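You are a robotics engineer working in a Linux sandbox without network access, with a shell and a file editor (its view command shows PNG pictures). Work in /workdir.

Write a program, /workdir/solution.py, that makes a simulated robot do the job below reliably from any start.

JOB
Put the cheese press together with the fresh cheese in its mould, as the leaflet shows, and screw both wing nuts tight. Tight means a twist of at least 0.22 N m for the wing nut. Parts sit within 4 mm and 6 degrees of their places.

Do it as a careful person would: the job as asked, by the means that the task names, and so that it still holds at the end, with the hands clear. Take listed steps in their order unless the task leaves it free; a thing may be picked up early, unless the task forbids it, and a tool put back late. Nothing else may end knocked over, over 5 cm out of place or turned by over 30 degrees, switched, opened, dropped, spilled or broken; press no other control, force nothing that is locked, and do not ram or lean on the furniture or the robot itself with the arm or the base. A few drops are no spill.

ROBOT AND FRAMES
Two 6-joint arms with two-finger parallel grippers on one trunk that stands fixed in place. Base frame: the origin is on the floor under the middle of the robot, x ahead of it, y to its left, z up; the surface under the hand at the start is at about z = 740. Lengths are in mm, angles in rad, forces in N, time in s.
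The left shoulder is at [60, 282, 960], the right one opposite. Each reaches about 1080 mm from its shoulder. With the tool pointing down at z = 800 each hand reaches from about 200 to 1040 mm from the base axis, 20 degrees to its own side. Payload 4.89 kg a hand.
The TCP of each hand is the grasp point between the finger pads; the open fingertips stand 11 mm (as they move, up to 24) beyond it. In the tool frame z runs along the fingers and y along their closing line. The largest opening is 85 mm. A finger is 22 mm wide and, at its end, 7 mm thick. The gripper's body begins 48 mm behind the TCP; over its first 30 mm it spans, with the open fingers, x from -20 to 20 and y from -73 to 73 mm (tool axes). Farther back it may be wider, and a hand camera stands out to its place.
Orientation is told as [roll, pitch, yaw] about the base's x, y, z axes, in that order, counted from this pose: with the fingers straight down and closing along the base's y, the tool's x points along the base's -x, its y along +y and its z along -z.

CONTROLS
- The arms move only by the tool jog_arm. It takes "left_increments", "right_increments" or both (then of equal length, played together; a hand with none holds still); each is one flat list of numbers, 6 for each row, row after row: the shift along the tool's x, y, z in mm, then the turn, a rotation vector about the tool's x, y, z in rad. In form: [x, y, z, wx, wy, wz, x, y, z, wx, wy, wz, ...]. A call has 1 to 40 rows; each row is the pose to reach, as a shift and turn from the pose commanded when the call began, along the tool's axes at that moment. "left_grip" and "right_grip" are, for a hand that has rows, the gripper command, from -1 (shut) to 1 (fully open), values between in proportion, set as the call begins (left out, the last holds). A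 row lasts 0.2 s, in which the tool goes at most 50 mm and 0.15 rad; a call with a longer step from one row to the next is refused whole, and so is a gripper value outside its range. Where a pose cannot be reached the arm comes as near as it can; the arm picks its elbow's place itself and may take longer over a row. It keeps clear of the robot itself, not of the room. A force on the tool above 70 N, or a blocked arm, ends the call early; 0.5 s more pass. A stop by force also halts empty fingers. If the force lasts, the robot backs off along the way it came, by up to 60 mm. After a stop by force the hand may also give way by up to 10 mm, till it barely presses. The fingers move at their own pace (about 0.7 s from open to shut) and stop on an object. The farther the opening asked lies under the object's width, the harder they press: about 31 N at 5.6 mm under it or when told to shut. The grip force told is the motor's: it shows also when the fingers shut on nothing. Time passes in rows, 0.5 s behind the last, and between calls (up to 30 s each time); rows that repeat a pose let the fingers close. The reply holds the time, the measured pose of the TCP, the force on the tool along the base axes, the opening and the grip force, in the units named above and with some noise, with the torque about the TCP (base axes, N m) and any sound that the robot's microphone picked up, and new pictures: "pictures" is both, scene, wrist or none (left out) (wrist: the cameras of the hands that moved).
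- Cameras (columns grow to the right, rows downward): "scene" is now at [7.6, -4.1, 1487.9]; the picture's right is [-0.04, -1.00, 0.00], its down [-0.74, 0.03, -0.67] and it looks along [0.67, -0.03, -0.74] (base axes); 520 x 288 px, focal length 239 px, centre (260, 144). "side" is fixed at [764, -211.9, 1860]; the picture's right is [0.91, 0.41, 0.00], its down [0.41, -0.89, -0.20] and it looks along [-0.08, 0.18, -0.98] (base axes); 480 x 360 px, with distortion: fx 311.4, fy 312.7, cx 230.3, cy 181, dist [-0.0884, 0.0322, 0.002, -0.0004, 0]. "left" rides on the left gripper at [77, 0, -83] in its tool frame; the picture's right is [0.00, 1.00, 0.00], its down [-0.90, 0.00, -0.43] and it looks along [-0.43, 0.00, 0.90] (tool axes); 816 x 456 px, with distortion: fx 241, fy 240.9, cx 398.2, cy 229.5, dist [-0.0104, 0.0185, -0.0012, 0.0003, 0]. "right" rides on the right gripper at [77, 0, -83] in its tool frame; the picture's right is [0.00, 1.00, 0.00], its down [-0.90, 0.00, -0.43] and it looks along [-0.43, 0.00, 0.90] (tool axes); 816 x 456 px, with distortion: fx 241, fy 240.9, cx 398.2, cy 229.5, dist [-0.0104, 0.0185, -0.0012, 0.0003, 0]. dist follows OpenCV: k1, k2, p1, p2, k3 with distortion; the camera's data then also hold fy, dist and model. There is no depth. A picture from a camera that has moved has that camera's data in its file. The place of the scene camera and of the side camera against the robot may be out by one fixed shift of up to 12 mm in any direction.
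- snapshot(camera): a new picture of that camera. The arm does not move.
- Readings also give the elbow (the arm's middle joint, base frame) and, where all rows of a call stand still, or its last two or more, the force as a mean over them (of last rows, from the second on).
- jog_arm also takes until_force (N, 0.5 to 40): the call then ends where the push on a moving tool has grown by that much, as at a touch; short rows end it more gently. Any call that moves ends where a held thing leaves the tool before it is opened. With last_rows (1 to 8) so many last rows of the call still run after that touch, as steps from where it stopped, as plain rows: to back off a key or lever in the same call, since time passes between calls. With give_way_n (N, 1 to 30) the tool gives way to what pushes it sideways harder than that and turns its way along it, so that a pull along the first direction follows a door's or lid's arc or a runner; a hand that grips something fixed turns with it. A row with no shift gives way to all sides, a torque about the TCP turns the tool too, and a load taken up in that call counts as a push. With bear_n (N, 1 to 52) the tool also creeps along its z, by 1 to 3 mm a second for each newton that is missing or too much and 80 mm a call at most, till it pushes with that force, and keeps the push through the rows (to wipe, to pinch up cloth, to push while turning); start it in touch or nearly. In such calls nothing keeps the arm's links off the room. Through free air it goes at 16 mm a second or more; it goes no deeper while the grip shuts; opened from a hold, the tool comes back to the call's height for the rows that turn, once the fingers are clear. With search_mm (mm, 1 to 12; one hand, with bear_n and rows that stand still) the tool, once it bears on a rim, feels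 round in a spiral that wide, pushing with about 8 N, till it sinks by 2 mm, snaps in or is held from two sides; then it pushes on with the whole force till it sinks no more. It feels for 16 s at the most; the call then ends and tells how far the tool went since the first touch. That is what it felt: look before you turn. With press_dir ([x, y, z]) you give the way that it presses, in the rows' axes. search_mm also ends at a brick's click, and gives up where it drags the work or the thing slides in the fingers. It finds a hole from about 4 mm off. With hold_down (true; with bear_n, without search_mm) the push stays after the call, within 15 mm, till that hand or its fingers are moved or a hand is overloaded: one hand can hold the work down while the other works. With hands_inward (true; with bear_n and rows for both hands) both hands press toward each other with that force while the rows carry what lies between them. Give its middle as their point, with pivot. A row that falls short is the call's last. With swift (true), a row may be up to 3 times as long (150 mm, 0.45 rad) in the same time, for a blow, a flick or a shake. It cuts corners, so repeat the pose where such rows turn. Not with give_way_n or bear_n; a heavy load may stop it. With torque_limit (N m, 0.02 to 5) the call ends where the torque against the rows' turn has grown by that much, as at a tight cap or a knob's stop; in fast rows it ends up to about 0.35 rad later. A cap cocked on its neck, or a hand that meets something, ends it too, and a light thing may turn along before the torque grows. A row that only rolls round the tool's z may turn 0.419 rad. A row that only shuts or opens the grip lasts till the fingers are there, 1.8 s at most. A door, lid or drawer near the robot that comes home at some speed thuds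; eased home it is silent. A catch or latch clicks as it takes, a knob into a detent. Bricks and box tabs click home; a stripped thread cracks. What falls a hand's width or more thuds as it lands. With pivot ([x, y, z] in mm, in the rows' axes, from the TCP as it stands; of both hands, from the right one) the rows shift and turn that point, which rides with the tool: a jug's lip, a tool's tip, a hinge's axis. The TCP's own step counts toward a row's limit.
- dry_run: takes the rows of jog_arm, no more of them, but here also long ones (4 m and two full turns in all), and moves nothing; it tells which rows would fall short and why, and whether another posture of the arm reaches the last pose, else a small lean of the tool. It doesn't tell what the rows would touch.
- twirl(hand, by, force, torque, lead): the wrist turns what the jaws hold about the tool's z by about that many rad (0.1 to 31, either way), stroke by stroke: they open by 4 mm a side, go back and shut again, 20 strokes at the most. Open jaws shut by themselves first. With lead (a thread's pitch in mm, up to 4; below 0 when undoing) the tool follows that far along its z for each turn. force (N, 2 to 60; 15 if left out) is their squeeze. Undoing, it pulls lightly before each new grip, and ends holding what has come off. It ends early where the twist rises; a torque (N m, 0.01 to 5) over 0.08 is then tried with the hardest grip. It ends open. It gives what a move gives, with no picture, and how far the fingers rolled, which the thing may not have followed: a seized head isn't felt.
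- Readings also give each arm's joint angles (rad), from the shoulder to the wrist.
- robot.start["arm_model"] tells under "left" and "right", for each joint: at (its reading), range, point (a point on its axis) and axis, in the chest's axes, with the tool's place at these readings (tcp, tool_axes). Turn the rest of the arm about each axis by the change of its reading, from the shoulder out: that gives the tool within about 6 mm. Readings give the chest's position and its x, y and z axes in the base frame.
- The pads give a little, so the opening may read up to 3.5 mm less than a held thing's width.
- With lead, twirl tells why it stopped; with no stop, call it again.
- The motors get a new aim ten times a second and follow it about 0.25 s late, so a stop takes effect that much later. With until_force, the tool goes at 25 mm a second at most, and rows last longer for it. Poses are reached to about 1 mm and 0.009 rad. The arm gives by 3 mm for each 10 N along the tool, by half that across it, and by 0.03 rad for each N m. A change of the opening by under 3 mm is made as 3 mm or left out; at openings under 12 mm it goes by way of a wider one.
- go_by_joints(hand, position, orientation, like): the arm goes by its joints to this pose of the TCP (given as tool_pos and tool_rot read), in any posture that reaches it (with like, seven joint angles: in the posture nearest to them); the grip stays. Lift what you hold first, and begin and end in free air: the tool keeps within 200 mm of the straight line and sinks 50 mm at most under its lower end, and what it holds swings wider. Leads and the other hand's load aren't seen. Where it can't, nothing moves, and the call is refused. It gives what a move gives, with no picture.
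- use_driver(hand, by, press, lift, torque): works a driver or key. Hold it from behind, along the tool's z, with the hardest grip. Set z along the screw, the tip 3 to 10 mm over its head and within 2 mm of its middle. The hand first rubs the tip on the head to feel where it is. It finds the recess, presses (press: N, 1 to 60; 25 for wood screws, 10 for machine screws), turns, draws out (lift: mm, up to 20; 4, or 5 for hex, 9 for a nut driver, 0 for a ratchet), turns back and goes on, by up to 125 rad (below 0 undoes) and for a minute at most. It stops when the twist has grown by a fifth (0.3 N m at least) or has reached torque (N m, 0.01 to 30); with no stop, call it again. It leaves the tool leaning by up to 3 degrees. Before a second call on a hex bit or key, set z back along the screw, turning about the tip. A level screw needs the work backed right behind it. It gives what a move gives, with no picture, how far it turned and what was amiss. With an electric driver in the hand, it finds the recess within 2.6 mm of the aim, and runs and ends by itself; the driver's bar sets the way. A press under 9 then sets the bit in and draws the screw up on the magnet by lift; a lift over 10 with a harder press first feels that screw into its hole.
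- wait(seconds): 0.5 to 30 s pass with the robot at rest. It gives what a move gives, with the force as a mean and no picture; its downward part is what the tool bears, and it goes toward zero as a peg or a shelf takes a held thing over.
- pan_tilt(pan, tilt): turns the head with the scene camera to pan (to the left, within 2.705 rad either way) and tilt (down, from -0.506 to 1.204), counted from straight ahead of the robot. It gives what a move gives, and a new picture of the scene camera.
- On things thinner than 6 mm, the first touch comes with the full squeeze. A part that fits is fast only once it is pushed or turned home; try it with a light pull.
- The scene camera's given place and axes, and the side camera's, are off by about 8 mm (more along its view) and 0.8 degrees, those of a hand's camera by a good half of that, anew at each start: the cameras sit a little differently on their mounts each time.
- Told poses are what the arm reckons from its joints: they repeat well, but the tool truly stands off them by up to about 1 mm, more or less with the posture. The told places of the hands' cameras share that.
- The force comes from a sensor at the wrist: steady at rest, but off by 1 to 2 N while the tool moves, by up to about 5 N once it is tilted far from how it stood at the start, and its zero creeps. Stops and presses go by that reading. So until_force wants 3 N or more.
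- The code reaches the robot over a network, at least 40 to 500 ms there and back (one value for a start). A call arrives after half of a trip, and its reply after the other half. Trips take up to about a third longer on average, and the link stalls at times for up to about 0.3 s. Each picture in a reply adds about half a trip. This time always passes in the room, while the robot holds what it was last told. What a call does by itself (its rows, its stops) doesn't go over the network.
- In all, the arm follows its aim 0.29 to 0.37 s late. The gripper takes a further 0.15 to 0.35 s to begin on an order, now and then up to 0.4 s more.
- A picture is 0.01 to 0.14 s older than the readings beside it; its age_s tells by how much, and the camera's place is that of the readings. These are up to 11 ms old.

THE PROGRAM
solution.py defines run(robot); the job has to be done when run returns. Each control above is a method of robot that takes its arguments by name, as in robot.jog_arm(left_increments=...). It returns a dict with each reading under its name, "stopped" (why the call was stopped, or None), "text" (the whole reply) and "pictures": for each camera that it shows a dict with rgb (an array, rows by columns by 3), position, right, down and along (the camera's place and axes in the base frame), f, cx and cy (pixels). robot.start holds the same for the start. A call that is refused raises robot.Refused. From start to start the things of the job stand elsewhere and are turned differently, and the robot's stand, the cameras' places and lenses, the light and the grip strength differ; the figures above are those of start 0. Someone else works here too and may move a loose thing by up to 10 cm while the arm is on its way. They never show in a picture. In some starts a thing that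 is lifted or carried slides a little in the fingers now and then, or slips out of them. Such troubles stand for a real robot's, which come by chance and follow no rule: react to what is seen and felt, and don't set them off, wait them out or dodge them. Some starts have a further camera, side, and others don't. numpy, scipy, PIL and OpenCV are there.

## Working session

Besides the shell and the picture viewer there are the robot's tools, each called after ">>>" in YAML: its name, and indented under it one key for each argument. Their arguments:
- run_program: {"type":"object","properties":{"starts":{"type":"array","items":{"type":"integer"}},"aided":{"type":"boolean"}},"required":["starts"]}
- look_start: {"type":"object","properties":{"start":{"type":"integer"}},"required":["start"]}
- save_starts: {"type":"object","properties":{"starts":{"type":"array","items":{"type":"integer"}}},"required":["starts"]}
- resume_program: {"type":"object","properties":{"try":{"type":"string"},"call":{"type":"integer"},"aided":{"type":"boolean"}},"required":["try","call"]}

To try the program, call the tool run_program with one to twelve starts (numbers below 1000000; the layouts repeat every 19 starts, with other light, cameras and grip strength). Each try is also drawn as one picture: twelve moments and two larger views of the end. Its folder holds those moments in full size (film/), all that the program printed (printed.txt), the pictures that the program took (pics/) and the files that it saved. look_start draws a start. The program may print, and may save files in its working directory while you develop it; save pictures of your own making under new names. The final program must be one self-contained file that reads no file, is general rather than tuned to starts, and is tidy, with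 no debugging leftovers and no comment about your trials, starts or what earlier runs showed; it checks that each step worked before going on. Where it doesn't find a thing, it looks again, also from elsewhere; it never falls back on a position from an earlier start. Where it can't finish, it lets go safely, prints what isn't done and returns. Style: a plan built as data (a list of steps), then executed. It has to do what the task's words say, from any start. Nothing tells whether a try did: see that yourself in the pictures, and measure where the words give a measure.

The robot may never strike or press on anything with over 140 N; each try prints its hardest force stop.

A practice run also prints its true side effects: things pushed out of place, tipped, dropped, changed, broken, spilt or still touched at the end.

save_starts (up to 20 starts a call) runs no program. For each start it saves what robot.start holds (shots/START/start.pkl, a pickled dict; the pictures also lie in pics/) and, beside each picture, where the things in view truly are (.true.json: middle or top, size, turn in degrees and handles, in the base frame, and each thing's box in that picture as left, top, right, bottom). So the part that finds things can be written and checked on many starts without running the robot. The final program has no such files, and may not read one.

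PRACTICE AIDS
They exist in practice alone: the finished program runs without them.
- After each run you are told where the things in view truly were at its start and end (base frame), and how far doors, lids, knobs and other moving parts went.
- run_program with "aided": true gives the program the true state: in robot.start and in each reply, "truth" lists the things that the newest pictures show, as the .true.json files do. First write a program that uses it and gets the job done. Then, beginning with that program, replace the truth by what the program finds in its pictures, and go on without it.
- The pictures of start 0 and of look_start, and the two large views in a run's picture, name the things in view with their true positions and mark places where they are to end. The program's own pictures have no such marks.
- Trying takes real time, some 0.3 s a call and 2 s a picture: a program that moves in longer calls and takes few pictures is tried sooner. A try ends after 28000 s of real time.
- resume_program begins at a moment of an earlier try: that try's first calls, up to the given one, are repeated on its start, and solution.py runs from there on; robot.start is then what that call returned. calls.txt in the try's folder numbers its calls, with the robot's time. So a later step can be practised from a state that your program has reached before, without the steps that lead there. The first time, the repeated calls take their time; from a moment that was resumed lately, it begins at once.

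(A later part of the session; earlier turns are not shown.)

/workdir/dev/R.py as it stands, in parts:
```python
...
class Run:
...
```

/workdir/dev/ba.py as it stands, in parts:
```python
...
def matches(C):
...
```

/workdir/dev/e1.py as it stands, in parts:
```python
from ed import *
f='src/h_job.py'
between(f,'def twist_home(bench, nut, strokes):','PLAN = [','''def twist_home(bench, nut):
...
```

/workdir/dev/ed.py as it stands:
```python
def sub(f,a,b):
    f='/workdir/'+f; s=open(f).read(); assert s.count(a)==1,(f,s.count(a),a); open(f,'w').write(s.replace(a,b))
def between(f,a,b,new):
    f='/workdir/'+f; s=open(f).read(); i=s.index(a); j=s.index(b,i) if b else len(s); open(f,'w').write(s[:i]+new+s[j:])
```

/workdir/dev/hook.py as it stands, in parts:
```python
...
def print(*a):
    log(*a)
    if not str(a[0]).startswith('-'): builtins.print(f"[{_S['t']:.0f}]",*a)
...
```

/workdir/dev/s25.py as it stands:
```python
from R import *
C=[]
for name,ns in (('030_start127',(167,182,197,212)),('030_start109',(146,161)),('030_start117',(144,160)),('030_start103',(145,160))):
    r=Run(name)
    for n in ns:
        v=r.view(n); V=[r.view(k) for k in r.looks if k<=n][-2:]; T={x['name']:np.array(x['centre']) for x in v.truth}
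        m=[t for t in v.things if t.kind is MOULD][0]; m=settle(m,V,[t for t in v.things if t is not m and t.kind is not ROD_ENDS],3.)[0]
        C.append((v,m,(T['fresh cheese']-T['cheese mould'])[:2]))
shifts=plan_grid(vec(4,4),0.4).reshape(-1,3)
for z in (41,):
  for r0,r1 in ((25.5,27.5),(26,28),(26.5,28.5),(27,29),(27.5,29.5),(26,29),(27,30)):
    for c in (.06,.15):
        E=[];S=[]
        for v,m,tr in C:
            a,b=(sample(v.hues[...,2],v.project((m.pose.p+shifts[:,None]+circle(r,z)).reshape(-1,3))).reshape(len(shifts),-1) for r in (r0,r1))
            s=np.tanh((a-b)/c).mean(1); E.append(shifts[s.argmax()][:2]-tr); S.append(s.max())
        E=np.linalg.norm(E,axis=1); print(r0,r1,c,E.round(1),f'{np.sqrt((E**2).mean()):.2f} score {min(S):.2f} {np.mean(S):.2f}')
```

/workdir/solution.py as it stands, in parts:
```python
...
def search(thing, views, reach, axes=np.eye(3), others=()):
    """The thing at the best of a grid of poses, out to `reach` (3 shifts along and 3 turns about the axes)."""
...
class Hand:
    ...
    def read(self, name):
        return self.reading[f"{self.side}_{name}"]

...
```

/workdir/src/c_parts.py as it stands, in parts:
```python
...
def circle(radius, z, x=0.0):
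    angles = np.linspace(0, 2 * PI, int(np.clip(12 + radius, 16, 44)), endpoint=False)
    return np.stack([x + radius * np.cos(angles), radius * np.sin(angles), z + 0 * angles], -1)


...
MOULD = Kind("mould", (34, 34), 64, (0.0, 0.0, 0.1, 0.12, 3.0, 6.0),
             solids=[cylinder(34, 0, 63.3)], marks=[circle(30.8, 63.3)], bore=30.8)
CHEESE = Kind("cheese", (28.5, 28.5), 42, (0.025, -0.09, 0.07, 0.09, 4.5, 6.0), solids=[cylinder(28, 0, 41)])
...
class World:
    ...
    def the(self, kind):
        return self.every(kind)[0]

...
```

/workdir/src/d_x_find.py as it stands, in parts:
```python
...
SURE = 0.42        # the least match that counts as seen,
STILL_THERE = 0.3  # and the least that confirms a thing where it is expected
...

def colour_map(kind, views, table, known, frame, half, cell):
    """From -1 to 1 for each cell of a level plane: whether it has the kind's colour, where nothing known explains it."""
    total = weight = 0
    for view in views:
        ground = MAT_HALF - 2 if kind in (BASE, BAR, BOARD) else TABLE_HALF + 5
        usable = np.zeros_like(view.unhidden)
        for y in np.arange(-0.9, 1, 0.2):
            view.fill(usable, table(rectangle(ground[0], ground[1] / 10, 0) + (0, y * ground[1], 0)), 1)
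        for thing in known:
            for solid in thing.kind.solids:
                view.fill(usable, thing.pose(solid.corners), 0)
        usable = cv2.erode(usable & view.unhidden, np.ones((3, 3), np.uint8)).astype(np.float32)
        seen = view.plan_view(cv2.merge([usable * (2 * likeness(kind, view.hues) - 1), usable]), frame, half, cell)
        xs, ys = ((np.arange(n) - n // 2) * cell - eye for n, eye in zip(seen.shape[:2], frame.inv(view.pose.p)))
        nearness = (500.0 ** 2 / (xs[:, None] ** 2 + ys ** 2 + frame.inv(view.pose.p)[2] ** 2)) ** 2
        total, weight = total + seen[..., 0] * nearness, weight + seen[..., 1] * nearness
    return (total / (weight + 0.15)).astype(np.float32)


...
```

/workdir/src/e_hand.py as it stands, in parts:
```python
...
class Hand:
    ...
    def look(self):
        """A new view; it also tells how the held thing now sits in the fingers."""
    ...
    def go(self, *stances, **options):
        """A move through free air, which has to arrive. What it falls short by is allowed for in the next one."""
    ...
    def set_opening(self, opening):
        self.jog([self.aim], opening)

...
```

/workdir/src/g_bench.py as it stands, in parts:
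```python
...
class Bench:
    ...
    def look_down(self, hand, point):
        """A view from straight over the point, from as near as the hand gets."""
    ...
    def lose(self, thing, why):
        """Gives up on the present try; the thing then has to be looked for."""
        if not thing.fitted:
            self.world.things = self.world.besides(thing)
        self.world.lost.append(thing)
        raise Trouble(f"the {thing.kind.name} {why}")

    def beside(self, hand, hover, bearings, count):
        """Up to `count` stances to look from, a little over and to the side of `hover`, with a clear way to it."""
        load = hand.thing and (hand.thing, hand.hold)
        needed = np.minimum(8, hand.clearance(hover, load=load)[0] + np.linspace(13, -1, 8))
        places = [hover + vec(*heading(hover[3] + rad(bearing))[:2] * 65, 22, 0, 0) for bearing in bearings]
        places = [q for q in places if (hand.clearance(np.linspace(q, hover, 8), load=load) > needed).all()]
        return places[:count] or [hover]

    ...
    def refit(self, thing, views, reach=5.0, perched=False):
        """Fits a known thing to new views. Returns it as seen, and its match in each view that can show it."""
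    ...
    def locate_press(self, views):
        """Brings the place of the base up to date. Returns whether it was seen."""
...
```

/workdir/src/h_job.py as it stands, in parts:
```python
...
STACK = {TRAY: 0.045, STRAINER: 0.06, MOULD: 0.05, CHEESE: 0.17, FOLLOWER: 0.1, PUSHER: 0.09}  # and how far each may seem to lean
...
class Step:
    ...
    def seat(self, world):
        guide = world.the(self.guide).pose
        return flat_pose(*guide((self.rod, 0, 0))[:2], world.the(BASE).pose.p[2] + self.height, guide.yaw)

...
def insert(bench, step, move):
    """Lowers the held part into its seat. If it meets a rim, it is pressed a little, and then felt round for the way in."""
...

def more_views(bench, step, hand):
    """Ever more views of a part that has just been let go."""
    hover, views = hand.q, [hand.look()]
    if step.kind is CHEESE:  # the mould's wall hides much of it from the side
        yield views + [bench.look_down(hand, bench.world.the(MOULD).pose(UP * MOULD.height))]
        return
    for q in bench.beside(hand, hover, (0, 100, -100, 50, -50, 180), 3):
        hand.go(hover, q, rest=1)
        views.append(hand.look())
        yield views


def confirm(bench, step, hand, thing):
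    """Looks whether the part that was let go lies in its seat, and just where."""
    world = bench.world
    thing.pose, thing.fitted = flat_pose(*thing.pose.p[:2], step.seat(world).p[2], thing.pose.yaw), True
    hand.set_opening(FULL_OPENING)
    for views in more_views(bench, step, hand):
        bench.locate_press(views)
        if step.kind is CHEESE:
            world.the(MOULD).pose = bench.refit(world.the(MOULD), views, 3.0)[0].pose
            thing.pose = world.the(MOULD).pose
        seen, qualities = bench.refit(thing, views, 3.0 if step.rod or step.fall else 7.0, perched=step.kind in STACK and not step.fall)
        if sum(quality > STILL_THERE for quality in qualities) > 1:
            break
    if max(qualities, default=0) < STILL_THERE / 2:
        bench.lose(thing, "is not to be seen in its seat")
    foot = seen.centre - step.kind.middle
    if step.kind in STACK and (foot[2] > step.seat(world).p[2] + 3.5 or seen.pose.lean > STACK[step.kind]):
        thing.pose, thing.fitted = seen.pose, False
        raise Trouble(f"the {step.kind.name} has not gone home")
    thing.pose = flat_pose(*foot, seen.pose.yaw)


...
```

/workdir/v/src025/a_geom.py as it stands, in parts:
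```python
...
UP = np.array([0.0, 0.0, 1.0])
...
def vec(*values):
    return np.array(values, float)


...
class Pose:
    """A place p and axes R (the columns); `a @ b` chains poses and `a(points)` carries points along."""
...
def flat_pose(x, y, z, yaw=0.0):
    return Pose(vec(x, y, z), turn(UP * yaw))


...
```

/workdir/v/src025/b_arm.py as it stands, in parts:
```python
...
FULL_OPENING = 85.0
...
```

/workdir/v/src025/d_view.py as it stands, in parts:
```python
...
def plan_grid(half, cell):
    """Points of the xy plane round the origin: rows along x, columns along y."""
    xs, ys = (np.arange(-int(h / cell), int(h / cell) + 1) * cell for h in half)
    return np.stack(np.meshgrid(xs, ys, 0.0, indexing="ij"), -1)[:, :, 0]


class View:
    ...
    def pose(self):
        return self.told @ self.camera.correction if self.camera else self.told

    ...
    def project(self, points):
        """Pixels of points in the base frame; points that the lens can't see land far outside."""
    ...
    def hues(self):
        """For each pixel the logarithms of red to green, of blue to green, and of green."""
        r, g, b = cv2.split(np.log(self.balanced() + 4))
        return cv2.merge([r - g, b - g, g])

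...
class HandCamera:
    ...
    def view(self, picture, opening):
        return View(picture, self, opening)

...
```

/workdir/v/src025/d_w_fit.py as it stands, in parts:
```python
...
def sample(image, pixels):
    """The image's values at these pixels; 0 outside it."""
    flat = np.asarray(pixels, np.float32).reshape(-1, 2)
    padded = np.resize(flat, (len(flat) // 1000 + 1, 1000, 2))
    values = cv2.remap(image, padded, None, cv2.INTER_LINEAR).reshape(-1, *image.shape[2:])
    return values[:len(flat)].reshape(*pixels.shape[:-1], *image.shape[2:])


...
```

```bash
cd /workdir/dev && sed -i 's/circle(r,z))/circle(28,z)*(r\/28,r\/28,1))/' s25.py && python s25.py
```

```text
25.5 27.5 0.06 [1.1 0.9 1.3 0.3 0.7 1.  1.  1.3 1.1 2.1] 1.17 score 1.00 1.00
25.5 27.5 0.15 [0.6 0.9 1.3 0.3 0.6 1.  1.  1.  1.  1.6] 0.98 score 0.94 0.97
26 28 0.06 [1.  1.3 1.3 0.6 1.  1.  0.8 1.  1.  1.9] 1.13 score 0.97 1.00
26 28 0.15 [0.6 1.3 1.3 0.3 1.  1.  0.8 1.  1.  1.9] 1.09 score 0.86 0.95
26.5 28.5 0.06 [0.7 1.1 1.3 0.6 1.1 1.4 1.2 1.3 1.  1.9] 1.22 score 0.72 0.93
26.5 28.5 0.15 [0.7 1.4 1.3 0.6 1.1 1.5 1.2 1.3 1.  1.9] 1.26 score 0.58 0.80
27 29 0.06 [1.  1.4 1.6 0.3 1.8 1.8 1.3 1.3 1.  1.9] 1.43 score 0.15 0.52
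27 29 0.15 [1.3 1.7 1.6 0.3 2.2 2.2 1.7 1.3 0.7 1.7] 1.59 score 0.18 0.40
27.5 29.5 0.06 [4.4 2.3 3.1 4.2 3.  2.6 3.4 4.4 2.4 1.6] 3.28 score -0.04 0.02
27.5 29.5 0.15 [2.9 2.6 2.  2.1 2.6 3.  3.4 2.1 0.8 2.9] 2.52 score -0.01 0.05
26 29 0.06 [0.7 1.8 1.3 0.6 1.5 1.8 1.2 1.6 1.  1.9] 1.41 score 0.72 0.96
26 29 0.15 [0.7 1.8 1.6 0.6 1.5 1.8 1.3 1.6 1.  1.9] 1.44 score 0.58 0.87
27 30 0.06 [1.6 1.1 0.2 0.6 3.  3.  3.4 3.1 1.6 2.9] 2.33 score -0.01 0.05
27 30 0.15 [3.3 2.8 1.7 1.  3.  3.  3.4 2.1 0.8 4.5] 2.78 score -0.03 0.04
```

```bash
cd /workdir && python - <<'E'
import sys,re; sys.path.insert(0,'/workdir/dev')
from ed import *
between('src/h_job.py','def more_views(','''    if max(qualities, default=0) < STILL_THERE / 2:
        bench.lose(thing, "is not to be seen''','''def confirm_cheese(bench, hand, cheese):
    """The mould's wall hides much of the cheese from the side, so this takes a look from above."""
    mould = bench.world.the(MOULD)
    views = [hand.look(), bench.look_down(hand, mould.pose(UP * MOULD.height))]
    bench.locate_press(views)
    mould.pose = bench.refit(mould, views, 3.0)[0].pose
    cheese.pose, quality = fit_cheese(mould, views[-1])
    if quality < SURE:
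        bench.lose(cheese, "is not to be seen in the mould")


def confirm(bench, step, hand, thing):
    """Looks whether the part that was let go lies in its seat, and just where."""
    world, hover = bench.world, hand.q
    thing.pose, thing.fitted = flat_pose(*thing.pose.p[:2], step.seat(world).p[2], thing.pose.yaw), True
    hand.set_opening(FULL_OPENING)
    if step.kind is CHEESE:
        return confirm_cheese(bench, hand, thing)
    views = [hand.look()]
    for q in bench.beside(hand, hover, (0, 100, -100, 50, -50, 180), 3):
        hand.go(hover, q, rest=1)
        views.append(hand.look())
        bench.locate_press(views)
        seen, qualities = bench.refit(thing, views, 3.0 if step.rod else 7.0, perched=step.kind in STACK)
        if sum(quality > STILL_THERE for quality in qualities) > 1:
            break
''')
sub('src/d_x_find.py','def colour_map(','''def fit_cheese(mould, view):
    """Where in the mould a view from above shows the cheese, lighter than the gap round it; and how well it matches."""
    feet = mould.pose.p + plan_grid(vec(4, 4), 0.4).reshape(-1, 1, 3)
    inside, outside = (sample(view.hues[..., 2], view.project(feet + circle(27.5, 41) * (share, share, 1))) for share in (0.92, 1))
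    scores = np.tanh((inside - outside) / 0.15).mean(1)
    return Pose(feet[scores.argmax(), 0]), scores.max()


def colour_map(''')
E
dev/mk.sh; cd dev; sed -i '/^shifts=/,$d' s25.py; cat >> s25.py <<'E'
print([(round(float(np.linalg.norm((fit_cheese(m,v)[0].p-m.pose.p)[:2]-tr)),1),round(float(fit_cheese(m,v)[1]),2)) for v,m,tr in C])
r=Run('030_start109')
for n in r.looks:
    if 100<n<143:
        v=r.view(n); m=[t for t in v.things if t.kind is MOULD and t.fitted]
        if m: print(n,round(float(fit_cheese(m[0],v)[1]),2),end=' ')
E
python s25.py; grep -n "STACK" ../src/h_job.py | cut -c1-170
```

```text
[(0.6, 0.96), (0.9, 0.97), (1.3, 0.98), (0.3, 0.98), (0.6, 0.99), (1.0, 0.99), (1.0, 0.98), (1.0, 0.98), (1.0, 0.98), (1.6, 0.99)]
102 -0.15 104 -0.09 107 -0.31 109 -0.19 117 -0.14 119 -0.16 123 0.0 125 0.0 131 0.0 133 -0.4 135 -0.17 137 0.21 5:STACK = {TRAY: 0.045, STRAINER: 0.06, MOULD: 0.05, CHEESE: 0.17, FOLLOWER: 0.1, PUSHER: 0.09}  # and how far each may seem to lean
173:        seen, qualities = bench.refit(thing, views, 3.0 if step.rod else 7.0, perched=step.kind in STACK)
179:    if step.kind in STACK and (foot[2] > step.seat(world).p[2] + 3.5 or seen.pose.lean > STACK[step.kind]):
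206:    if step.kind in STACK:
```

```bash
cd /workdir && sed -n 1,40p src/a_geom.py; python -m pyflakes solution.py 2>&1 | head; python - <<'E'
import re,ast
s=open('/workdir/solution.py').read(); t=ast.parse(s)
names=[n.name for n in ast.walk(t) if isinstance(n,(ast.FunctionDef,ast.ClassDef))]+[x.id for n in t.body if isinstance(n,ast.Assign) for y in n.targets for x in ast.walk(y) if isinstance(x,ast.Name)]
print('unused',[n for n in names if len(re.findall(r'\b'+n+r'\b',s))<2], 'longest',max(map(len,s.split('\n'))), 'lines',s.count('\n'))
print([l for l in s.split('\n') if re.search(r'\b(trial|start \d|debug|open\(|truth|earlier run)',l)])
E
for d in runs/029_*; do echo -n "${d:14}: "; grep -h "torque grew" $d/log.txt | tail -4 | sed "s/.*torque_limit': \([0-9.]*\)}.*/\1/" | cut -c1-5 | tr '\n' ' '; grep -ho "crack\|thud[a-z]*\|click[a-z]*" $d/log.txt | sort | uniq -c | tr '\n' ' '; echo; done
```

```text
"""Puts the cheese press together round the fresh cheese and screws both wing nuts tight.

Lengths are in mm, angles in rad, forces in N; places are in the robot's base frame unless a name says otherwise.
"""
import copy
import itertools
import math
from dataclasses import dataclass, field, replace
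from functools import cached_property

import cv2
import numpy as np
from scipy.optimize import least_squares
from scipy.spatial.transform import Rotation

PI = math.pi
rad = math.radians
UP = np.array([0.0, 0.0, 1.0])
TOOL_DOWN = np.diag([-1.0, 1.0, -1.0])
HANDS = ("left", "right")


class Trouble(Exception):
    """A step did not work out; it may be tried again."""


class Hopeless(Trouble):
    """Trying again would not help."""


# ---------------------------------------------------------------- poses

def vec(*values):
    return np.array(values, float)


def unit(v):
    return v / np.maximum(np.linalg.norm(v, axis=-1, keepdims=True), 1e-12)


python3.13: No module named pyflakes
unused ['run', '__matmul__', '__call__', '__post_init__'] longest 137 lines 1993
[]
106: 0.27 0.3 0.32 0.33 
109: 0.27 0.33 0.3 0.3 
110: 0.3 0.35 0.35 0.31 
111: 0.29 0.3 0.33 0.290 
112: 0.31 0.350 0.31 0.31 
113: 0.27 0.210 0.32 0.36 
114: 0.35 0.27 0.31 0.32 
115: 0.25 0.36 0.32 0.33 
117: 0.28 0.2 0.34 0.33 
127: 0.25 0.27 0.31 0.28 
```

```bash
cd /workdir && ls && wc -l solution.py && ls runs | tail -5
```

```text
__pycache__
dev
pics
runs
shots
show.py
solution.py
src
start0
v
1993 solution.py
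029_start127
030_start103
030_start109
030_start117
030_start127
```

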